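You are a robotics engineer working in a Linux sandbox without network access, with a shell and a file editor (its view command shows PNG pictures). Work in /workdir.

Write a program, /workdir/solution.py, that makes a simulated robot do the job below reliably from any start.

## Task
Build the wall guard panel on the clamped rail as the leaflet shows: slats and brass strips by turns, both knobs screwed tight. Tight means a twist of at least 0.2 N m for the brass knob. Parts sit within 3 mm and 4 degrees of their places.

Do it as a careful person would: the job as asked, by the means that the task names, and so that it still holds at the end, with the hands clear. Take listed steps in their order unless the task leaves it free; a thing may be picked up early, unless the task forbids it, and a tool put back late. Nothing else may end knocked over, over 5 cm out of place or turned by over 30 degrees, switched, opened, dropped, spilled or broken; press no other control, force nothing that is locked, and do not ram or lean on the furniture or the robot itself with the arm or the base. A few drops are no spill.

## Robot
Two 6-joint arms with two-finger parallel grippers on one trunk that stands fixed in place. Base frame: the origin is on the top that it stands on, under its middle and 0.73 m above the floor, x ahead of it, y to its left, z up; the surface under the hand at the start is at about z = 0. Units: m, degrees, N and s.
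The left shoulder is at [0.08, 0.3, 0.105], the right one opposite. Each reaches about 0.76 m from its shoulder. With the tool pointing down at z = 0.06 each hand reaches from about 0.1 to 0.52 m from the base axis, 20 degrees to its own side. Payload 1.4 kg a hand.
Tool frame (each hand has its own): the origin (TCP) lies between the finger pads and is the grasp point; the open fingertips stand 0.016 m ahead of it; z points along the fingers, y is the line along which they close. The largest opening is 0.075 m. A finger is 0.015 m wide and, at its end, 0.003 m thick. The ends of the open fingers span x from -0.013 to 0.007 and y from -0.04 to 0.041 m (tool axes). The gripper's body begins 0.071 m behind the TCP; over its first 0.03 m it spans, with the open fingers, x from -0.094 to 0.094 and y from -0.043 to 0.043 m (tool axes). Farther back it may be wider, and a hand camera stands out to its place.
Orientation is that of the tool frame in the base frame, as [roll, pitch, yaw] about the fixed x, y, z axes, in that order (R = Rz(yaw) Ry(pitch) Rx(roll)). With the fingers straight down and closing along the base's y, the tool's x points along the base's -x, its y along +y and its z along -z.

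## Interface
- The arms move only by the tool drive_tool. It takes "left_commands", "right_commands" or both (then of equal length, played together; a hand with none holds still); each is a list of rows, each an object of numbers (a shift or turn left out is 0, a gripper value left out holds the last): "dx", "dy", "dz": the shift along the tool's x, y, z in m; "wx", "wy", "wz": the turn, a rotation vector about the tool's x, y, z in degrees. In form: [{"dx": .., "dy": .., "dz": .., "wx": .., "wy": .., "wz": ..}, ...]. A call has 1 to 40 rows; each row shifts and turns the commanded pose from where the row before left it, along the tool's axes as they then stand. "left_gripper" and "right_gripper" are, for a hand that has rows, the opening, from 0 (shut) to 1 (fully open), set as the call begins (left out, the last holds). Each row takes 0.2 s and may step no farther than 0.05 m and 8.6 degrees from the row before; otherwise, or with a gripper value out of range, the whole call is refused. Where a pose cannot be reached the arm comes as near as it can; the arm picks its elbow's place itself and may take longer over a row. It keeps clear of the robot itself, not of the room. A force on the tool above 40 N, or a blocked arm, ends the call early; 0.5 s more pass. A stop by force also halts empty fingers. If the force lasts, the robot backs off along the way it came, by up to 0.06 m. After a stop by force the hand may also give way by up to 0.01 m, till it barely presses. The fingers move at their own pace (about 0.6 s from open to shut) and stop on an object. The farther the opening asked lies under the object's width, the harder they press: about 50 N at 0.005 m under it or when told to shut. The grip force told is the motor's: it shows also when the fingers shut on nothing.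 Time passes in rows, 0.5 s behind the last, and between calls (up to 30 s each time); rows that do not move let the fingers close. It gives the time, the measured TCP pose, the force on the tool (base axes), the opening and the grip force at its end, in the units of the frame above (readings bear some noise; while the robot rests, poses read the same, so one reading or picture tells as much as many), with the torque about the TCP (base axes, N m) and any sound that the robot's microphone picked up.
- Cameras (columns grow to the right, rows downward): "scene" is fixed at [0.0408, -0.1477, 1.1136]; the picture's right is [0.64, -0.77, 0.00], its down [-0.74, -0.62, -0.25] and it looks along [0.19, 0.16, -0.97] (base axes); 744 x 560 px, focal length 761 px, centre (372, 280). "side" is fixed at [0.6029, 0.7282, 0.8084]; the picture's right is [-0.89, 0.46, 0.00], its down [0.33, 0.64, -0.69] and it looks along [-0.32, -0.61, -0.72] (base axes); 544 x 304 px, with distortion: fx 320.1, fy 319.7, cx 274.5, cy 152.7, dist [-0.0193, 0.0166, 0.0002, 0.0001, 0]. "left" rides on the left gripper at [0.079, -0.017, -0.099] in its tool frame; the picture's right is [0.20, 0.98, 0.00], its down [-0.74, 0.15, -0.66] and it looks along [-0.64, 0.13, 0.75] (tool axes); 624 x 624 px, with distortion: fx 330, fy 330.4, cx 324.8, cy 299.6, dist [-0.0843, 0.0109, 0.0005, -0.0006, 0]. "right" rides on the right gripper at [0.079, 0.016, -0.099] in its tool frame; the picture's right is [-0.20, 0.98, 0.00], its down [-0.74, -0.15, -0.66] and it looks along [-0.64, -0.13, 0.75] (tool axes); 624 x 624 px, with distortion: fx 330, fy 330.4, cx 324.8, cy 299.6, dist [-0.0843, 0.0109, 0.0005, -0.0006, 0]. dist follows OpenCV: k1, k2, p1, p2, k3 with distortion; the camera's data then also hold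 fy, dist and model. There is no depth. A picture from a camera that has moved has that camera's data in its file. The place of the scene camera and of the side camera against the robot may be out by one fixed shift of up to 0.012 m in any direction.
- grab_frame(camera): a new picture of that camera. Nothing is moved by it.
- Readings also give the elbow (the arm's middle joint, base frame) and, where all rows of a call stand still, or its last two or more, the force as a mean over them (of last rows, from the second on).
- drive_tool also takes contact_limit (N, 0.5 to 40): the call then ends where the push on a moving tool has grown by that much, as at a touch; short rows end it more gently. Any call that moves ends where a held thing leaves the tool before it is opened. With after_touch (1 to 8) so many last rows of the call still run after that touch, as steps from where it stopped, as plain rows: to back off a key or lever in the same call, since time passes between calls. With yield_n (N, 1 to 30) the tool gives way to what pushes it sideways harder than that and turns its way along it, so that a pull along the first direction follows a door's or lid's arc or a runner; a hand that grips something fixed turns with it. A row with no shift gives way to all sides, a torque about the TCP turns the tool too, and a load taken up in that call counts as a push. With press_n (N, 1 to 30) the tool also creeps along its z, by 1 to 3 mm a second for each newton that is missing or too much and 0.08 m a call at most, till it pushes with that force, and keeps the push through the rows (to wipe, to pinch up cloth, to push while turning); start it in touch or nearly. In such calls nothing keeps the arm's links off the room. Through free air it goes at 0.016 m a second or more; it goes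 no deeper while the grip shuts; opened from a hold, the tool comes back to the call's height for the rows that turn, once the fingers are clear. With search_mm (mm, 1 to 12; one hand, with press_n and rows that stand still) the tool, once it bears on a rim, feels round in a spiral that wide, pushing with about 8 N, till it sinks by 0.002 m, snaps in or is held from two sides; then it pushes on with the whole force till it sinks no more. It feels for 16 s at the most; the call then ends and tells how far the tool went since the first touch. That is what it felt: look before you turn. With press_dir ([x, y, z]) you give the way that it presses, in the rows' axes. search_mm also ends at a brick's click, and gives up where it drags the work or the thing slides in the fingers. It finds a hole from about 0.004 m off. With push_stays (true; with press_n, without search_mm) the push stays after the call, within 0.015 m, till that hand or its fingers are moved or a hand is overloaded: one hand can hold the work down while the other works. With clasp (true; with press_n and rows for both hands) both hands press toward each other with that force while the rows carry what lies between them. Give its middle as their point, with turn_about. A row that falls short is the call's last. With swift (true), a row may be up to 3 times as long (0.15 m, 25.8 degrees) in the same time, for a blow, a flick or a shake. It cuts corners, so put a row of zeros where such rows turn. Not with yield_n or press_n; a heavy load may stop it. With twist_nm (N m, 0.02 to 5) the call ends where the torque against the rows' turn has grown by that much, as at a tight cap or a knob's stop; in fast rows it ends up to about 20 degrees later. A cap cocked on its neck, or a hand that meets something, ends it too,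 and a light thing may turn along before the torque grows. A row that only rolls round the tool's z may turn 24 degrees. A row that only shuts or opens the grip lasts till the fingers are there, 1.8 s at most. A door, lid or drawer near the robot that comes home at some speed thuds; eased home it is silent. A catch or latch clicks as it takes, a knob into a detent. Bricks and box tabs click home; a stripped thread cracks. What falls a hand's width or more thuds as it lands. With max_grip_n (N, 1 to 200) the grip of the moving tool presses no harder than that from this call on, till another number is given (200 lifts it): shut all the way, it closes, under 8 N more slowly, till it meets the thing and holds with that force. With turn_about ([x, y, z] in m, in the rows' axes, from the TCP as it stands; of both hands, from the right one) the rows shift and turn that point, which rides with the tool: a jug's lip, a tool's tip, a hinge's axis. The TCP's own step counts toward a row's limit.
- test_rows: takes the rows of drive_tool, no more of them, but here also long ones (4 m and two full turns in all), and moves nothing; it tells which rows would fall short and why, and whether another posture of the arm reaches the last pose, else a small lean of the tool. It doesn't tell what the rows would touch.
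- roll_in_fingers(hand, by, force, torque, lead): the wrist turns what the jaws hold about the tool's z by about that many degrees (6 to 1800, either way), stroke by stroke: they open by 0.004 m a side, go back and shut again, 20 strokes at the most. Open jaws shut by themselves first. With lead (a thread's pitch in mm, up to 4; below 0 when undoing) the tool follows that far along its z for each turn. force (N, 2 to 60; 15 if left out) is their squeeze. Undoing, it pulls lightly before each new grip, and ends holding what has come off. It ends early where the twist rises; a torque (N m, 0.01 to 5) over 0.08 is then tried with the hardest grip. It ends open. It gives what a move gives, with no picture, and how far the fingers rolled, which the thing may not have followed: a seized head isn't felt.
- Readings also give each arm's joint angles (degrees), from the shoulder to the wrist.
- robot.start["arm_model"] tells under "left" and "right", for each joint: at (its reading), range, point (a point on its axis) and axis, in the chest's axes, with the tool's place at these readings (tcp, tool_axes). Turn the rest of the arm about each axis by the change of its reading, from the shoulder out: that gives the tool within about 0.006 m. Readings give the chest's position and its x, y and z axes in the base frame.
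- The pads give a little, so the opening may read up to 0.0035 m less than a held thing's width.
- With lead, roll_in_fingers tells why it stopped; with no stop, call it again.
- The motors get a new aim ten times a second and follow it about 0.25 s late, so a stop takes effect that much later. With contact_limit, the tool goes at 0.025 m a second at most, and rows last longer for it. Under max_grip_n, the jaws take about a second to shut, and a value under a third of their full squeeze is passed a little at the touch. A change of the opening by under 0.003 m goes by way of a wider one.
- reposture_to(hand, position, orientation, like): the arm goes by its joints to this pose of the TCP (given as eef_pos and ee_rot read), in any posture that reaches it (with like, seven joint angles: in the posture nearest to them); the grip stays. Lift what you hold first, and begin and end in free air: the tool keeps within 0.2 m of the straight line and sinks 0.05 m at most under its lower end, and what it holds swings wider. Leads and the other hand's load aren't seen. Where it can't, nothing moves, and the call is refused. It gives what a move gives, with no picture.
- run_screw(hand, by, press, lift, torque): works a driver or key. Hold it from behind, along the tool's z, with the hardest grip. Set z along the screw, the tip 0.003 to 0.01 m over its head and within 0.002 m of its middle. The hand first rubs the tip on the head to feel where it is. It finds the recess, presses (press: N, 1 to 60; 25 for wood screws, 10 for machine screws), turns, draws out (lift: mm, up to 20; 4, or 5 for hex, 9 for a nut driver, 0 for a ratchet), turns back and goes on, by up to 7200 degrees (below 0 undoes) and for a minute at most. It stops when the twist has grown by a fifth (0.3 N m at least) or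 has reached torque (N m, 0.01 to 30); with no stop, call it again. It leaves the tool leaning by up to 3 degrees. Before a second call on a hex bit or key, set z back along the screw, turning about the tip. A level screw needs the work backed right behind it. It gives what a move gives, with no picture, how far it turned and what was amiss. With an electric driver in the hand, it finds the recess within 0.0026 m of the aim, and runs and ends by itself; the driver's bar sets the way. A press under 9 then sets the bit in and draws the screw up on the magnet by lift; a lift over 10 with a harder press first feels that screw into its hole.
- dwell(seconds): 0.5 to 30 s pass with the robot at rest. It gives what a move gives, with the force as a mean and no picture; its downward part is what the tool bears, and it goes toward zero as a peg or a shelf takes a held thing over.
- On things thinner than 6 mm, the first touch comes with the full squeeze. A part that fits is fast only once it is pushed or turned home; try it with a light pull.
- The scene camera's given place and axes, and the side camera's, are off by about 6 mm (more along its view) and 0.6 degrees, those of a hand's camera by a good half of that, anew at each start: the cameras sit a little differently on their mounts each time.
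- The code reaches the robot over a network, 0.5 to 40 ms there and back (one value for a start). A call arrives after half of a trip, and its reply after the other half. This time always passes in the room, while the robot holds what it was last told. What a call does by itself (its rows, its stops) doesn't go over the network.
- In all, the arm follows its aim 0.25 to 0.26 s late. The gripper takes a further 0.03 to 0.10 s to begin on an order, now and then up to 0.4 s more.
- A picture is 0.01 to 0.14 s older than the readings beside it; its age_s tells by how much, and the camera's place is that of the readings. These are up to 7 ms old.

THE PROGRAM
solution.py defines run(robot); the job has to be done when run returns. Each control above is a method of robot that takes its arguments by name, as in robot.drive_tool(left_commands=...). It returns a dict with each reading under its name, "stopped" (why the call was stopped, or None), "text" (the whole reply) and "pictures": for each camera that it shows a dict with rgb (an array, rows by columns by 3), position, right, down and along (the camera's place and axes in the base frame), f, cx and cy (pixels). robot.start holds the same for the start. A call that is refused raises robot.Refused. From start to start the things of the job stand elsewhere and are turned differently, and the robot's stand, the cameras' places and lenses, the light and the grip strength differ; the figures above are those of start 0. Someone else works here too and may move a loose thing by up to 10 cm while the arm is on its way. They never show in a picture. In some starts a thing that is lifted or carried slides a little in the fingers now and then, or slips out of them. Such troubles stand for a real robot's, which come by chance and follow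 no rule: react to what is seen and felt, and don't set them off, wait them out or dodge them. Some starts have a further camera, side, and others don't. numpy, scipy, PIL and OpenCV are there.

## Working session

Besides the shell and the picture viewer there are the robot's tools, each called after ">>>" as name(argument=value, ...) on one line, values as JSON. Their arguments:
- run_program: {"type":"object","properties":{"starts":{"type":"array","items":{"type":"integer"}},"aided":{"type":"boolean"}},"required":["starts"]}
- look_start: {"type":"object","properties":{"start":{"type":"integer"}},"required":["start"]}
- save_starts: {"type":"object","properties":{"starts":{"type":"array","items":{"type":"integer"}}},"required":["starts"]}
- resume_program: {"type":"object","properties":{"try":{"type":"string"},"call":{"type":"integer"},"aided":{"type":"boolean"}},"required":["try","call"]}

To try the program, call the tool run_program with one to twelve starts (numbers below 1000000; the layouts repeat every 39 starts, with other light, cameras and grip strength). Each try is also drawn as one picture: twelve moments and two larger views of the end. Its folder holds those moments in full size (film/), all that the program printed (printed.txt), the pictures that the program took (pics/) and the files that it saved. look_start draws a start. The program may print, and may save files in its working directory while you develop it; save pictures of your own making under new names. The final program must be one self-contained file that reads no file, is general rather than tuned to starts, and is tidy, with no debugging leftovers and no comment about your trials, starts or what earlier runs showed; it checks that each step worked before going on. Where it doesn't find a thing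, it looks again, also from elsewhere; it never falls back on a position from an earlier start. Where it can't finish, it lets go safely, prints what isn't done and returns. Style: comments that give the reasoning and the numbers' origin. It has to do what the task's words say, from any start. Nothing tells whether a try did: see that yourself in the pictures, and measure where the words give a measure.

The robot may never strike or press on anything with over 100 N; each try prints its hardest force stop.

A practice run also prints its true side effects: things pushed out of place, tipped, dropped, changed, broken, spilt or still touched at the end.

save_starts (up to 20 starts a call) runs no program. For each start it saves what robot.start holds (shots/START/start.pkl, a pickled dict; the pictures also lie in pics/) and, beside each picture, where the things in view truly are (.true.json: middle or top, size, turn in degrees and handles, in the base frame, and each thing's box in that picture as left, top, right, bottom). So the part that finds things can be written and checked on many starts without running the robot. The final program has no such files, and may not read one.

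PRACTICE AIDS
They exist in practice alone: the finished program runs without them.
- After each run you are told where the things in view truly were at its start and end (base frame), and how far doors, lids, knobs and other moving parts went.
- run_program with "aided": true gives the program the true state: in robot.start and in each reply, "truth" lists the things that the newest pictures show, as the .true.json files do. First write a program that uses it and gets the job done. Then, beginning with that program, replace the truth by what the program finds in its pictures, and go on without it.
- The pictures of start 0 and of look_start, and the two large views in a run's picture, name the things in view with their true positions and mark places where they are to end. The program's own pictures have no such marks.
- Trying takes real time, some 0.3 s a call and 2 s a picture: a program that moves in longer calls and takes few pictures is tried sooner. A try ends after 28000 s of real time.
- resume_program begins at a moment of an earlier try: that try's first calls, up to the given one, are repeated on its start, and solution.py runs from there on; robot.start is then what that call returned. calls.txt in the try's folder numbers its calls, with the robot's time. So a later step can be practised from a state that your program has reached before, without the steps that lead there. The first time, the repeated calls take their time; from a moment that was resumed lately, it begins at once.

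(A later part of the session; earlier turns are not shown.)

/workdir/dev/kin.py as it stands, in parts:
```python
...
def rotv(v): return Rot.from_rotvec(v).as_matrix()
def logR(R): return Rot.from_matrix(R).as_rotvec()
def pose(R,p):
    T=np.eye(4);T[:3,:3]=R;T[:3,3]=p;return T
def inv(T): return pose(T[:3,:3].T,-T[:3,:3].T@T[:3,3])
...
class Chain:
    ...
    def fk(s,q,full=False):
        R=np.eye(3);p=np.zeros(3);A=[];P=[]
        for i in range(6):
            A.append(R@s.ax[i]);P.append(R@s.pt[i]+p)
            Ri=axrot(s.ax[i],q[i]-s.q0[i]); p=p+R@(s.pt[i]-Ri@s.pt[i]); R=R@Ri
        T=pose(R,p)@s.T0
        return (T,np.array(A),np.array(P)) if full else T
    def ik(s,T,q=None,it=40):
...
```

```bash
cd /workdir; cat > dev/exp.py <<'E'
import sys; sys.path.insert(0,'/workdir/dev')
import numpy as np, pickle, time
from kin import *
np.set_printoptions(precision=4,suppress=True,linewidth=170)
K=[0,1,3,4,5,6]
class Bot:
    def __init__(s,robot):
        s.r=robot; s.last=robot.start; s.log=[]; s.n=0
        s.ch={a:Chain(robot.start,a) for a in('left','right')}
        s.cmd={a:s.T(a) for a in s.ch}
    def T(s,a): return pose(Rot.from_euler('xyz',s.last[a+'_ee_rot'],degrees=True).as_matrix(),s.last[a+'_eef_pos'])
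    def q(s,a): return np.radians(np.array(s.last[a+'_joint angles'])[K])
    def call(s,name,**kw):
        r=getattr(s.r,name)(**kw); s.n+=1
        if 'time' in r: s.last=r
        s.log.append(dict(n=s.n,name=name,kw=kw,rep={k:v for k,v in r.items() if k!='pictures'},last={k:v for k,v in s.last.items() if k!='pictures'},cmd=dict(s.cmd),
            pics={c:{k:v for k,v in p.items() if k!='rgb'} for c,p in r.get('pictures',{}).items()}))
        for k in r:
            if 'reach' in k: print('   !',k,r[k])
        if r['stopped']: print('   STOP',r['stopped'])
        return r
    def save(s): pickle.dump(s.log,open('log.pkl','wb'))
    def rows(s,a,Ts):
        out=[];c=s.cmd[a]
        for T in Ts:
            D=inv(c)@T; w=np.degrees(logR(D[:3,:3])); c=T
            out.append(dict(zip(('dx','dy','dz','wx','wy','wz'),map(float,np.r_[D[:3,3],w]))))
        s.cmd[a]=c
        return out
    def path(s,a,Ts,**kw):
        for i in range(0,len(Ts),40):
            r=s.call('drive_tool',**{a+'_commands':s.rows(a,Ts[i:i+40])},**kw)
            if r['stopped']: s.cmd[a]=s.T(a); break
        return r
    def line(s,a,T,step=0.03,ang=7,hold=2,**kw):
        c=s.cmd[a]; w=logR(c[:3,:3].T@T[:3,:3]); d=T[:3,3]-c[:3,3]
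        n=int(max(1,np.ceil(np.linalg.norm(d)/step),np.ceil(np.degrees(np.linalg.norm(w))/ang)))
        return s.path(a,[pose(c[:3,:3]@rotv(w*k/n),c[:3,3]+d*k/n) for k in range(1,n+1)]+[T]*hold,**kw)
    def jmove(s,a,q,hold=2,**kw):
        ch=s.ch[a]; q0=ch.ik(s.cmd[a],s.q(a)); n=1
        while True:
            Ts=[ch.fk(q0+(q-q0)*k/n) for k in range(n+1)]
            if all(np.linalg.norm(A[:3,3]-B[:3,3])<0.04 and np.degrees(np.linalg.norm(logR(A[:3,:3].T@B[:3,:3])))<8 for A,B in zip(Ts,Ts[1:])): break
            n+=1
        return s.path(a,Ts[1:]+[Ts[-1]]*hold,**kw)
    def err(s,a):
        T=s.T(a);c=s.cmd[a]
        return np.round(np.r_[(T[:3,3]-c[:3,3])*1e3,np.degrees(logR(T[:3,:3]@c[:3,:3].T))],1)
    def pic(s,c): return s.call('grab_frame',camera=c)['pictures'][c]
E
cat > dev/e1.py <<'E'
from exp import *
def run(robot):
    b=Bot(robot)
    a='left'
    for i in range(4):
        b.line(a,b.cmd[a],hold=2); print('zero',b.err(a))
    for d in [(0,0,-0.01)]+[(0.001,0,0)]*5+[(-0.001,0,0)]*5+[(0,0.001,0)]*5+[(0,-0.001,0)]*5+[(0,0,0.001)]*5+[(0,0,-0.001)]*5:
        T=b.cmd[a].copy();T[:3,3]+=d
        b.line(a,T,hold=3); print(d,b.err(a),b.last[a+'_eef_pos'],b.last[a+'_wrist_force'])
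    # survey poses
    rng=np.random.default_rng(0)
    for a,sg in(('left',1),('right',-1)):
        ch=b.ch[a]
        b.jmove(a,np.radians([0,10,70,85,90,0])); print(b.err(a))
        Q=[[0,0,85,85,90,0],[20,-10,90,85,90,0],[45,-20,100,85,90,0],[30,0,70,85,90,40],[30,0,70,85,60,90],[30,0,70,85,120,-90],[45,10,55,85,50,90],[45,10,55,85,130,-90],
           [40,30,35,85,130,-90],[40,30,35,85,50,90],[60,15,50,85,130,-90],[60,15,50,85,50,90],[20,25,40,85,130,-90],[20,25,40,85,50,90],[0,5,75,85,130,-90],[0,5,75,85,50,90],[0,-10,90,85,90,0]]
        for q in Q:
            b.jmove(a,np.radians(q),hold=3); print(a,q,b.err(a),b.last[a+'_eef_pos'],b.last[a+'_joint angles'])
            b.pic(a)
        b.jmove(a,np.radians([-10,-10,90,85,90,0]),hold=3)
    b.pic('scene'); b.pic('side')
    b.save()
E
cat > solution.py <<'E'
import sys; sys.path.insert(0,'/workdir/dev')
from e1 import run
E
python3 - <<'E'
import sys; sys.path.insert(0,'/workdir/dev')
from exp import *
st=pickle.load(open('/workdir/shots/36/start.pkl','rb'))
ch=Chain(st,'left')
Q=[[0,0,85,85,90,0],[20,-10,90,85,90,0],[45,-20,100,85,90,0],[30,0,70,85,90,40],[30,0,70,85,60,90],[30,0,70,85,120,-90],[45,10,55,85,50,90],[45,10,55,85,130,-90],
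           [40,30,35,85,130,-90],[40,30,35,85,50,90],[60,15,50,85,130,-90],[60,15,50,85,50,90],[20,25,40,85,130,-90],[20,25,40,85,50,90],[0,5,75,85,130,-90],[0,5,75,85,50,90],[0,-10,90,85,90,0]]
for q in Q:
    T=ch.fk(np.radians(q)); print(q,T[:3,3],(T@[0.079,-0.017,-0.099,1])[:3],T[:3,:3]@[-0.64,0.13,0.75])
E
```

```text
[0, 0, 85, 85, 90, 0] [0.3172 0.2999 0.206 ] [0.2222 0.2829 0.2898] [ 0.7605  0.13   -0.6275]
[20, -10, 90, 85, 90, 0] [0.2711 0.2231 0.2233] [0.1695 0.242  0.2985] [ 0.8078 -0.1557 -0.5588]
[45, -20, 100, 85, 90, 0] [0.1874 0.1724 0.2114] [0.1033 0.2325 0.2866] [ 0.6663 -0.4825 -0.5588]
[30, 0, 70, 85, 90, 40] [0.3062 0.1251 0.2773] [0.1991 0.1132 0.3461] [ 0.8492  0.0997 -0.5078]
[30, 0, 70, 85, 60, 90] [0.2699 0.0387 0.3317] [0.228  0.041  0.4524] [ 0.3425  0.0093 -0.9336]
[30, 0, 70, 85, 120, -90] [0.3912 0.2486 0.3317] [0.3415 0.2991 0.438 ] [ 0.3672 -0.419  -0.8238]
[45, 10, 55, 85, 50, 90] [ 0.2073 -0.0463  0.3731] [ 0.1751 -0.0098  0.4913] [ 0.2748 -0.2632 -0.9188]
[45, 10, 55, 85, 130, -90] [0.4061 0.1524 0.3732] [0.3488 0.2054 0.4743] [ 0.4224 -0.4339 -0.7889]
[40, 30, 35, 85, 130, -90] [0.4837 0.1278 0.3418] [0.4219 0.1755 0.443 ] [ 0.4586 -0.3954 -0.7889]
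[40, 30, 35, 85, 50, 90] [ 0.3029 -0.0875  0.3418] [ 0.2677 -0.0539  0.4599] [ 0.2967 -0.2382 -0.9188]
[60, 15, 50, 85, 130, -90] [0.3674 0.0484 0.3682] [0.3257 0.1144 0.4694] [ 0.2957 -0.5285 -0.7889]
[60, 15, 50, 85, 50, 90] [ 0.1239 -0.0921  0.3682] [ 0.1023 -0.0485  0.4863] [ 0.1973 -0.3253 -0.9188]
[20, 25, 40, 85, 130, -90] [0.4978 0.2901 0.3525] [0.4234 0.3138 0.4536] [ 0.5662 -0.2147 -0.7889]
[20, 25, 40, 85, 50, 90] [0.4016 0.0259 0.3524] [0.357  0.0455 0.4706] [ 0.3603 -0.1224 -0.9188]
[0, 5, 75, 85, 130, -90] [0.3786 0.4404 0.3026] [0.3294 0.4373 0.4205] [ 0.3807 -0.0081 -0.9187]
[0, 5, 75, 85, 50, 90] [0.3785 0.1593 0.3026] [0.3622 0.1624 0.4293] [ 0.1296  0.0082 -0.986 ]
[0, -10, 90, 85, 90, 0] [0.2846 0.2999 0.2233] [0.1827 0.2829 0.2985] [ 0.8123  0.13   -0.5588]
```

>>> run_program(starts=[36,25])

```text
start 36: the program ran to its end; ended at 207 s after 109 calls; force stops 0; side effects: none; picture: runs/004_start36/film.png
truly, at the start (base frame, m): grooved stile middle [0.114, -0.14, 0.076], turned 25.0 degrees; grooved stile middle [0.175, -0.211, 0.076], turned 133.0 degrees; teak slat middle [0.365, 0.417, 0.009], turned 1.0 degrees; brass strip middle [0.355, -0.171, 0.012], turned 0.0 degrees; teak slat middle [0.355, 0.352, 0.015], turned 0.0 degrees; brass strip middle [0.355, -0.208, 0.012], turned 0.0 degrees; teak slat middle [0.355, 0.315, 0.015], turned 0.0 degrees; brass strip middle [0.355, -0.245, 0.012], turned 0.0 degrees; teak slat middle [0.355, 0.278, 0.015], turned 0.0 degrees; brass strip middle [0.355, -0.282, 0.012], turned 0.0 degrees; teak slat middle [0.355, 0.241, 0.015], turned 0.0 degrees; brass strip middle [0.417, -0.372, 0.006], turned -162.0 degrees; top rail middle [0.194, 0.032, 0.009],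 turned 90.0 degrees; brass knob middle [0.307, 0.013, 0.01], turned -162.0 degrees; brass knob middle [0.443, 0.022, 0.01], turned 136.0 degrees; plate nut middle [0.375, 0.515, 0.01], turned 90.0 degrees
truly, at the end (base frame, m): grooved stile middle [0.114, -0.14, 0.076], turned 25.0 degrees; grooved stile middle [0.175, -0.211, 0.076], turned 133.0 degrees; teak slat middle [0.365, 0.417, 0.009], turned 1.0 degrees; brass strip middle [0.355, -0.171, 0.012], turned 0.0 degrees; teak slat middle [0.355, 0.352, 0.015], turned 0.0 degrees; brass strip middle [0.355, -0.208, 0.012], turned 0.0 degrees; teak slat middle [0.355, 0.315, 0.015], turned 0.0 degrees; brass strip middle [0.355, -0.245, 0.012], turned 0.0 degrees; teak slat middle [0.355, 0.278, 0.015], turned 0.0 degrees; brass strip middle [0.355, -0.282, 0.012], turned 0.0 degrees; teak slat middle [0.355, 0.241, 0.015], turned 0.0 degrees; brass strip middle [0.417, -0.372, 0.006], turned -162.0 degrees; top rail middle [0.194, 0.032, 0.009], turned 90.0 degrees; brass knob middle [0.307, 0.013, 0.01], turned -162.0 degrees; brass knob middle [0.443, 0.022, 0.01], turned 136.0 degrees; plate nut middle [0.295, 0.515, 0.01], turned 90.0 degrees
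 75, 85, 50, 90] [ 0.6  1.1 -1.4  0.3  0.   0.3] [0.3791, 0.1604, 0.3012] [-0.1, 4.9, 0.0, 75.3, 84.7, 50.4, 90.2]
left [0, -10, 90, 85, 90, 0] [ 0.3 -0.6 -0.3 -0.4  0.2  0. ] [0.2849, 0.2993, 0.223] [-0.1, -9.8, 0.0, 89.8, 85.2, 89.6, 0.0]
[ 0.2  2.2 -2.7  0.1  0.1 -0.1]
right [0, 0, 85, 85, 90, 0] [ 2.9  1.4  0.   0.1 -0.2 -0.1] [0.32, -0.2987, 0.2061] [0.2, 0.4, 0.0, 84.5, 84.8, 89.9, 0.3]
right [20, -10, 90, 85, 90, 0] [ 0.8  0.7  0.2  0.4 -0.2 -0. ] [0.2718, -0.2226, 0.2236] [19.8, -10.1, 0.0, 90.0, 84.8, 89.7, -0.1]
right [45, -20, 100, 85, 90, 0] [ 1.2 -0.6  0.1  0.3  0.3  0.2] [0.1885, -0.1733, 0.2116] [44.2, -19.9, 0.0, 99.8, 85.0, 89.3, -0.9]
right [30, 0, 70, 85, 90, 40] [-1.3  0.   0.2 -0.  -0.2  0.4] [0.3049, -0.1252, 0.2776] [30.2, -0.3, 0.0, 70.3, 84.9, 90.0, 39.8]
right [30, 0, 70, 85, 60, 90] [-0.4 -0.  -0.6 -0.3  0.1  0.3] [0.2696, -0.0388, 0.3312] [30.0, 0.4, 0.0, 69.5, 85.6, 60.1, 89.5]
right [30, 0, 70, 85, 120, -90] [ 0.1  0.8 -0.6  0.4  0.1  0. ] [0.3913, -0.2482, 0.3312] [30.0, 0.1, 0.0, 69.8, 85.1, 119.6, -89.8]
right [45, 10, 55, 85, 50, 90] [ 0.9 -1.4  0.7 -0.2 -0.4  0. ] [0.2082, 0.0448, 0.374] [44.8, 10.4, 0.0, 54.0, 85.9, 50.3, 89.5]
right [45, 10, 55, 85, 130, -90] [ 0.5  2.  -1.5  0.5  0.1  0.1] [0.4067, -0.1508, 0.3718] [45.1, 10.1, 0.0, 55.1, 84.7, 129.6, -89.8]
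right [40, 30, 35, 85, 130, -90] [-1.   1.   3.2  0.1 -0.2  0. ] [0.4827, -0.1272, 0.3451] [40.2, 30.8, 0.0, 32.9, 86.2, 130.2, -89.9]
right [40, 30, 35, 85, 50, 90] [ 0.5  0.5 -1.1 -0.2  0.1 -0.1] [0.3035, 0.0879, 0.3408] [40.0, 30.4, 0.0, 34.4, 85.3, 50.2, 90.1]
right [60, 15, 50, 85, 130, -90] [ 0.7  2.3 -1.3  0.2  0.3 -0.1] [0.3682, -0.0464, 0.367] [60.0, 15.7, 0.0, 49.1, 85.4, 129.8, -89.6]
right [60, 15, 50, 85, 50, 90] [ 1.4  0.3 -2.4 -0.3 -0.3  0. ] [0.1253, 0.0924, 0.3659] [60.0, 15.3, 0.0, 49.9, 85.2, 50.3, 89.7]
right [20, 25, 40, 85, 130, -90] [ 0.4  1.4 -0.5  0.4 -0.3  0.2] [0.4982, -0.2891, 0.3521] [20.1, 24.6, 0.0, 40.6, 84.4, 129.7, -90.0]
right [20, 25, 40, 85, 50, 90] [ 0.8 -0.2 -3.3 -0.4 -0.1 -0.1] [0.4025, -0.0263, 0.3493] [20.0, 24.6, 0.0, 41.3, 84.2, 50.4, 89.9]
right [0, 5, 75, 85, 130, -90] [ 2.4  3.9 -2.5  1.1 -0.4  0.3] [0.3809, -0.4369, 0.3002] [0.3, 5.2, 0.0, 74.7, 85.0, 128.9, -89.6]
right [0, 5, 75, 85, 50, 90] [-0.1 -1.  -1.4 -0.5 -0.   0.2] [0.3785, -0.1605, 0.3013] [-0.1, 5.1, 0.0, 75.0, 85.2, 50.4, 89.5]
right [0, -10, 90, 85, 90, 0] [ 0.7  0.2  0.4  0.6 -0.1 -0.3] [0.2852, -0.2999, 0.2238] [-0.4, -9.9, 0.0, 89.8, 85.0, 89.4, 0.0]

start 25: the program ran to its end; ended at 206 s after 109 calls; force stops 0; side effects: none; picture: runs/004_start25/film.png
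truly, at the start (base frame, m): grooved stile middle [0.128, 0.122, 0.076], turned 14.0 degrees; grooved stile middle [0.142, -0.013, 0.076], turned 177.0 degrees; teak slat middle [0.467, 0.464, 0.009], turned -1.0 degrees; brass strip middle [0.313, -0.126, 0.006], turned 170.0 degrees; teak slat middle [0.413, 0.419, 0.009], turned 177.0 degrees; brass strip middle [0.406, -0.192, 0.012], turned 0.0 degrees; teak slat middle [0.412, 0.315, 0.015], turned 0.0 degrees; brass strip middle [0.405, -0.245, 0.012], turned 0.0 degrees; teak slat middle [0.405, 0.278, 0.015], turned 0.0 degrees; brass strip middle [0.341, -0.282, 0.012], turned 178.0 degrees; teak slat middle [0.42, 0.21, 0.009], turned 0.0 degrees; brass strip middle [0.514, -0.371, 0.006], turned 9.0 degrees; top rail middle [0.24, 0.124, 0.009], turned 89.0 degrees; brass knob middle [0.312, 0.064, 0.016], turned 92.0 degrees; brass knob middle [0.309, 0.007, 0.016], turned 97.0 degrees; plate nut middle [0.425, 0.515, 0.01], turned 90.0 degrees
truly, at the end (base frame, m): grooved stile middle [0.128, 0.122, 0.076], turned 14.0 degrees; grooved stile middle [0.142, -0.013, 0.076], turned 177.0 degrees; teak slat middle [0.467, 0.464, 0.009], turned -1.0 degrees; brass strip middle [0.313, -0.126, 0.006], turned 170.0 degrees; teak slat middle [0.413, 0.419, 0.009], turned 177.0 degrees; brass strip middle [0.406, -0.192, 0.012], turned 0.0 degrees; teak slat middle [0.412, 0.315, 0.015], turned 0.0 degrees; brass strip middle [0.405, -0.245, 0.012], turned 0.0 degrees; teak slat middle [0.405, 0.278, 0.015], turned 0.0 degrees; brass strip middle [0.341, -0.282, 0.012], turned 178.0 degrees; teak slat middle [0.42, 0.21, 0.009], turned 0.0 degrees; brass strip middle [0.514, -0.371, 0.006], turned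 9.0 degrees; top rail middle [0.24, 0.124, 0.009], turned 89.0 degrees; brass knob middle [0.312, 0.064, 0.016], turned 92.0 degrees; brass knob middle [0.309, 0.007, 0.016], turned 97.0 degrees; plate nut middle [0.345, 0.515, 0.01], turned 90.0 degrees
t [0, 5, 75, 85, 50, 90] [-0.9  0.8 -1.8  0.3 -0.1 -0.2] [0.3779, 0.1603, 0.3006] [-0.1, 4.9, 0.0, 75.4, 85.0, 50.2, 89.4]
left [0, -10, 90, 85, 90, 0] [ 2.7 -3.1  0.5 -0.1  0.2  0.3] [0.2875, 0.2969, 0.2237] [0.7, -9.2, 0.0, 89.2, 85.2, 90.1, 1.0]
[-0.9  2.6 -3.2  0.1  0.4 -0.1]
right [0, 0, 85, 85, 90, 0] [ 0.6  1.6 -1.8  0.   0.2  0.1] [0.3178, -0.2984, 0.204] [0.3, 0.1, 0.0, 85.3, 84.7, 90.0, 0.2]
right [20, -10, 90, 85, 90, 0] [ 0.1  2.5 -3.  -0.1  0.2 -0. ] [0.2712, -0.2207, 0.2201] [20.5, -9.9, 0.0, 90.7, 84.4, 90.1, 0.6]
right [45, -20, 100, 85, 90, 0] [-1.8 -0.9 -1.7  0.1  0.1 -0.4] [0.1856, -0.1735, 0.2095] [45.1, -20.6, 0.0, 100.7, 84.8, 90.0, 0.5]
right [30, 0, 70, 85, 90, 40] [-1.   1.6  0.9  0.1 -0.   0.3] [0.3052, -0.1235, 0.278] [30.4, 0.1, 0.0, 69.8, 85.1, 90.0, 40.1]
right [30, 0, 70, 85, 60, 90] [-0.2  0.6  0.7 -0.2 -0.1  0.1] [0.2698, -0.0381, 0.3323] [30.2, 0.3, 0.0, 69.4, 85.4, 60.2, 89.9]
right [30, 0, 70, 85, 120, -90] [-0.2  1.1 -0.2  0.   0.1 -0.1] [0.3912, -0.2476, 0.3313] [30.2, 0.2, 0.0, 69.8, 85.2, 120.1, -89.6]
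right [45, 10, 55, 85, 50, 90] [ 1.8 -0.3 -0.4 -0.2 -0.5 -0.3] [0.2092, 0.046, 0.3727] [44.9, 10.2, 0.0, 54.6, 85.1, 50.5, 89.9]
right [45, 10, 55, 85, 130, -90] [-0.2  1.6 -0.4  0.2  0.2 -0. ] [0.4061, -0.151, 0.3726] [45.2, 10.4, 0.0, 54.4, 85.5, 129.9, -89.6]
right [40, 30, 35, 85, 130, -90] [-0.4  1.5 -1.   0.2 -0.3  0.3] [0.4835, -0.1264, 0.3407] [40.2, 29.0, 0.0, 37.1, 83.4, 130.0, -90.1]
right [40, 30, 35, 85, 50, 90] [ 1.1  0.9 -0.3 -0.1 -0.2  0. ] [0.3041, 0.0884, 0.3414] [40.0, 30.7, 0.0, 33.8, 85.5, 50.2, 89.8]
right [60, 15, 50, 85, 130, -90] [ 2.2  1.9 -3.  -0.3  0.5  0.1] [0.3698, -0.0466, 0.365] [59.7, 15.7, 0.0, 49.6, 85.1, 129.6, -90.2]
right [60, 15, 50, 85, 50, 90] [ 1.3 -0.1 -1.2 -0.3 -0.2 -0.1] [0.1253, 0.092, 0.3669] [59.9, 15.3, 0.0, 49.5, 85.5, 50.2, 89.7]
right [20, 25, 40, 85, 130, -90] [ 1.2  0.1 -0.4  0.2 -0.2  0.2] [0.4992, -0.2902, 0.3519] [19.9, 24.9, 0.0, 40.2, 84.5, 129.7, -90.2]
right [20, 25, 40, 85, 50, 90] [ 0.6 -0.1 -3.6 -0.4  0.3  0.1] [0.4023, -0.0261, 0.3488] [20.0, 25.2, 0.0, 40.3, 85.2, 50.2, 89.7]
right [0, 5, 75, 85, 130, -90] [ 2.5  3.  -1.3  0.9 -0.   0.2] [0.3812, -0.4376, 0.3011] [0.3, 5.6, 0.0, 74.2, 85.4, 129.2, -89.7]
right [0, 5, 75, 85, 50, 90] [ 1.6 -0.3 -0.5 -0.2  0.  -0. ] [0.3802, -0.1597, 0.302] [0.0, 5.4, 0.0, 74.5, 85.2, 50.2, 89.8]
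right [0, -10, 90, 85, 90, 0] [-0.9  2.7  0.4  0.5  0.3 -0.2] [0.2838, -0.2973, 0.2235] [0.3, -9.9, 0.0, 89.8, 85.3, 89.6, 0.6]
```

```bash
cd /workdir; ls -l --time-style=full-iso runs/004_start{36,25}/{solution.py,log.pkl,film.png,pics/000_left.png,pics/109_side.png}; head -36 runs/004_start36/printed.txt; python3 - <<'E'
import cv2,glob,numpy as np
fs=sorted(glob.glob('runs/004_start36/pics/*_left.png'))[1:]
ims=[cv2.putText(cv2.resize(cv2.imread(f),(400,400),interpolation=cv2.INTER_AREA),f.split('/')[-1][:3],(5,390),0,0.8,(0,255,255),2) for f in fs][:16]
cv2.imwrite('tmp/a.png',np.vstack([np.hstack(ims[i:i+4]) for i in range(0,16,4)]))
E
```

```text
-rw-r--r-- 1 agent agent 1293783 1970-01-01 00:00:00.000000000 +0000 runs/004_start25/film.png
-rw-r--r-- 1 agent agent  264827 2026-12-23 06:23:08.629603541 +0000 runs/004_start25/log.pkl
-rw-r--r-- 1 agent agent  548476 1970-01-01 00:00:00.000000000 +0000 runs/004_start25/pics/000_left.png
-rw-r--r-- 1 agent agent      65 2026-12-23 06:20:18.287772382 +0000 runs/004_start25/solution.py
-rw-r--r-- 1 agent agent 1373863 1970-01-01 00:00:00.000000000 +0000 runs/004_start36/film.png
-rw-r--r-- 1 agent agent  265498 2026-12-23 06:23:07.681928174 +0000 runs/004_start36/log.pkl
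-rw-r--r-- 1 agent agent  516775 1970-01-01 00:00:00.000000000 +0000 runs/004_start36/pics/000_left.png
-rw-r--r-- 1 agent agent      65 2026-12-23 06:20:18.618833372 +0000 runs/004_start36/solution.py
zero [ 0.1 -0.2  0.   0.   0.   0. ]
zero [ 0.1 -0.2  0.   0.   0.   0. ]
zero [ 0.1 -0.2  0.   0.   0.   0. ]
zero [ 0.1 -0.2  0.   0.   0.   0. ]
(0, 0, -0.01) [-0.5 -0.1  0.1 -0.   0.2  0. ] [0.3975, 0.2963, 0.1015] [0.3, -0.1, 1.0]
(0.001, 0, 0) [-1.5 -0.2  0.  -0.   0.2  0. ] [0.3975, 0.2962, 0.1014] [-1.2, -0.4, 0.5]
(0.001, 0, 0) [-1.7 -0.1  0.6  0.   0.   0. ] [0.3983, 0.2963, 0.102] [0.1, 0.7, -0.5]
(0.001, 0, 0) [-1.2 -0.2  0.3  0.   0.   0. ] [0.3998, 0.2962, 0.1017] [0.2, -0.3, 0.4]
(0.001, 0, 0) [-0.8 -0.2 -0.1 -0.  -0.1 -0. ] [0.4012, 0.2962, 0.1013] [-0.9, 0.0, 0.0]
(0.001, 0, 0) [-0.6 -0.3  0.6  0.  -0.2  0. ] [0.4024, 0.2961, 0.102] [-0.1, 1.3, -0.4]
(-0.001, 0, 0) [ 0.5  0.   0.6  0.  -0.2  0. ] [0.4025, 0.2964, 0.102] [0.4, 0.5, 0.5]
(-0.001, 0, 0) [ 0.8  0.   0.3 -0.  -0.1 -0. ] [0.4018, 0.2964, 0.1017] [0.4, -0.9, 0.1]
(-0.001, 0, 0) [1.3 0.1 0.  0.  0.  0. ] [0.4013, 0.2965, 0.1014] [0.7, 0.0, -0.3]
(-0.001, 0, 0) [ 0.9  0.2 -1.2  0.   0.3 -0. ] [0.3999, 0.2966, 0.1002] [0.9, -0.1, 1.5]
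(-0.001, 0, 0) [ 0.7  0.4 -1.4  0.   0.3 -0. ] [0.3987, 0.2968, 0.1] [0.9, 0.0, 0.2]
(0, 0.001, 0) [ 0.3 -0.3 -1.6 -0.   0.4  0.1] [0.3983, 0.2971, 0.0998] [0.8, 0.4, -0.2]
(0, 0.001, 0) [ 0.  -0.2 -2.  -0.   0.4  0.1] [0.398, 0.2982, 0.0994] [1.8, -0.4, -0.4]
(0, 0.001, 0) [ 0.  -1.2 -2.  -0.   0.4  0.1] [0.398, 0.2982, 0.0994] [0.3, 0.1, 1.1]
(0, 0.001, 0) [-0.1 -0.7 -1.8 -0.   0.4  0.1] [0.3979, 0.2997, 0.0996] [1.3, 0.0, -1.3]
(0, 0.001, 0) [-0.4 -0.6 -2.2 -0.   0.4  0.1] [0.3976, 0.3008, 0.0992] [1.7, 0.1, 1.6]
(0, -0.001, 0) [-0.5  0.  -2.1 -0.   0.4  0.1] [0.3975, 0.3004, 0.0993] [0.4, 0.7, 0.2]
(0, -0.001, 0) [-0.4  0.3 -2.1  0.   0.4  0. ] [0.3976, 0.2997, 0.0993] [0.8, -0.7, 0.8]
(0, -0.001, 0) [-0.3  1.3 -2.1  0.   0.4  0. ] [0.3977, 0.2997, 0.0993] [0.0, 0.1, 0.4]
(0, -0.001, 0) [-0.4  1.7 -1.9  0.   0.4 -0.1] [0.3976, 0.2991, 0.0995] [-0.6, 0.4, 0.1]
(0, -0.001, 0) [-0.4  1.5 -2.   0.   0.4 -0.1] [0.3976, 0.2979, 0.0994] [0.9, 0.2, 0.3]
(0, 0, 0.001) [-0.6  1.5 -2.6  0.   0.4 -0.1] [0.3974, 0.2979, 0.0998] [0.1, -0.4, -0.9]
(0, 0, 0.001) [-0.5  1.5 -3.6  0.   0.4 -0.1] [0.3975, 0.2979, 0.0998] [-0.4, -0.1, -1.0]
(0, 0, 0.001) [-0.1  0.9 -2.8  0.   0.3 -0.1] [0.3979, 0.2973, 0.1016] [-0.5, 0.1, -0.1]
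(0, 0, 0.001) [ 0.5  0.8 -1.6  0.   0.1 -0.1] [0.3985, 0.2972, 0.1038] [-0.3, 0.4, 0.8]
(0, 0, 0.001) [ 0.5  1.  -2.5  0.   0.1 -0.1] [0.3985, 0.2974, 0.1039] [0.5, -0.2, 1.0]
(0, 0, -0.001) [ 0.6  0.5 -1.6  0.   0.1 -0. ] [0.3986, 0.2969, 0.1038] [1.2, 0.2, -0.2]
(0, 0, -0.001) [ 0.   0.5 -1.7 -0.   0.2 -0. ] [0.398, 0.2969, 0.1027] [-0.1, -0.4, 0.7]
(0, 0, -0.001) [ 0.   0.4 -0.7 -0.   0.2 -0. ] [0.398, 0.2968, 0.1027] [0.7, 0.7, -0.4]
(0, 0, -0.001) [ 0.1  0.7 -0.7 -0.   0.2 -0. ] [0.3981, 0.2971, 0.1017] [0.8, 0.4, 0.7]
(0, 0, -0.001) [ 0.2  0.5  0.1 -0.   0.2 -0. ] [0.3982, 0.2969, 0.1015] [0.8, 0.2, 0.0]
[ 2.1 -0.6 -3.5 -0.   0.2  0.1]ls: cannot access 'runs/004_start36/pics/109_side.png': No such file or directory
ls: cannot access 'runs/004_start25/pics/109_side.png': No such file or directory
```

View /workdir/tmp/a.png

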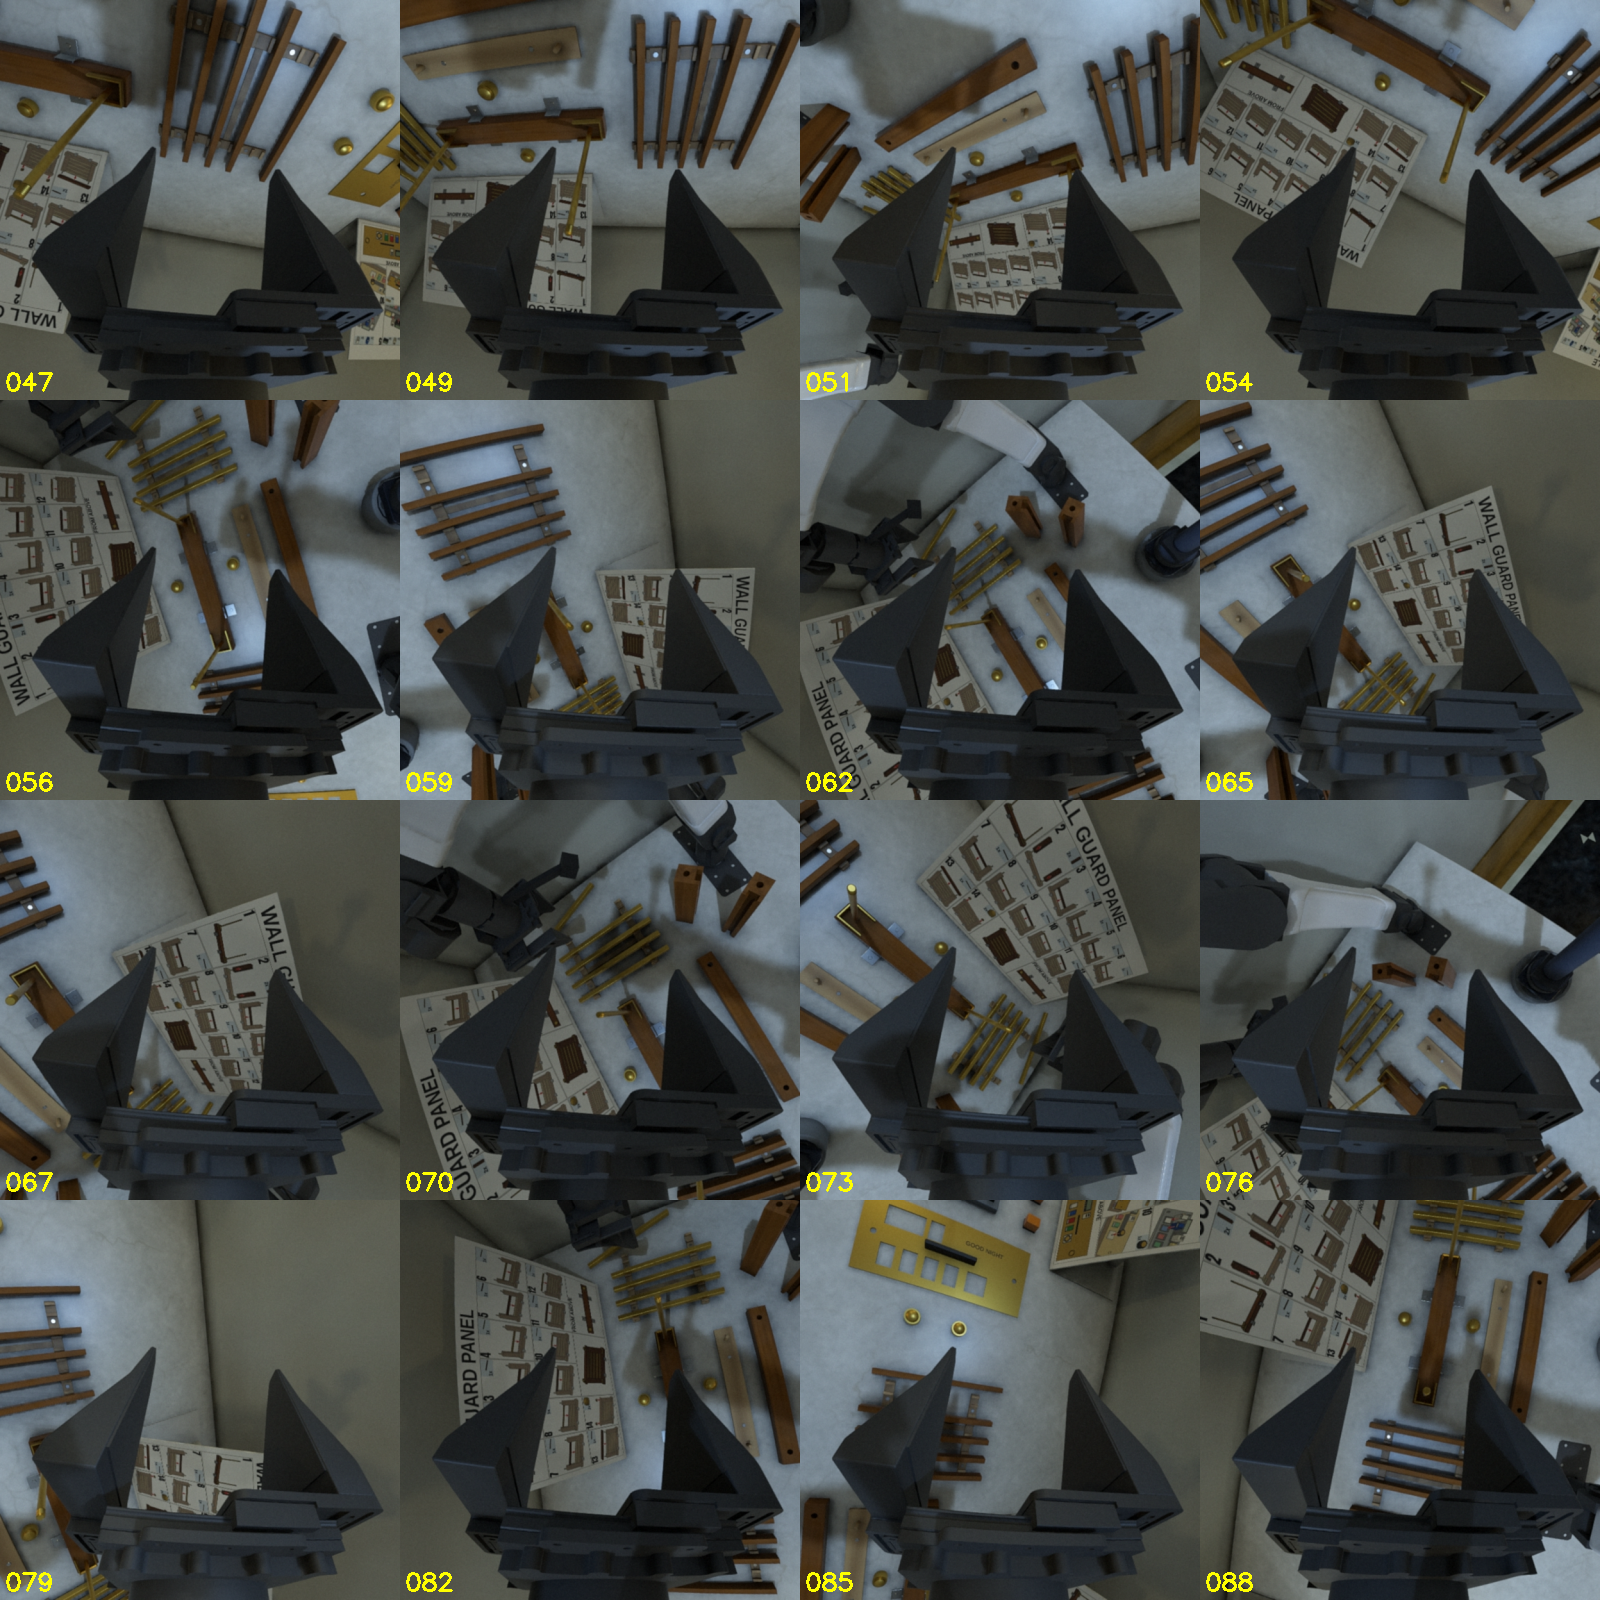

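```bash
cd /workdir; ls runs/004_start36/pics | grep png | tr '\n' ' '; sed -n 35,42p runs/004_start36/calls.txt; python3 - <<'E'
import cv2,glob,numpy as np
def crop(f,x0,y0,x1,y1,k): 
    im=cv2.imread(f)[y0:y1,x0:x1]
    im=(255*(im/255.)**0.7).astype('u1')
    return cv2.resize(im,None,fx=k,fy=k,interpolation=cv2.INTER_CUBIC)
a=crop('runs/004_start36/pics/047_left.png',0,20,300,320,3)
b=crop('runs/004_start36/pics/047_left.png',240,0,540,300,3)
cv2.imwrite('tmp/a.png',np.hstack([a,b]))
E
```

```text
000_left.png 000_right.png 000_scene.png 000_side.png 047_left.png 049_left.png 051_left.png 054_left.png 056_left.png 059_left.png 062_left.png 065_left.png 067_left.png 070_left.png 073_left.png 076_left.png 079_left.png 082_left.png 085_left.png 088_left.png 090_left.png 095_right.png 097_right.png 099_right.png 102_right.png 104_right.png 107_right.png 109_right.png 112_right.png 114_right.png 116_right.png 119_right.png 121_right.png 124_right.png 126_right.png 129_right.png 131_right.png 133_right.png 136_scene.png 137_side.png 35 45.4 s drive_tool
36 47.1 s drive_tool
37 48.6 s drive_tool
38 48.6 s grab_frame
39 50.3 s drive_tool
40 50.3 s grab_frame
41 52.3 s drive_tool
42 52.3 s grab_frame
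```

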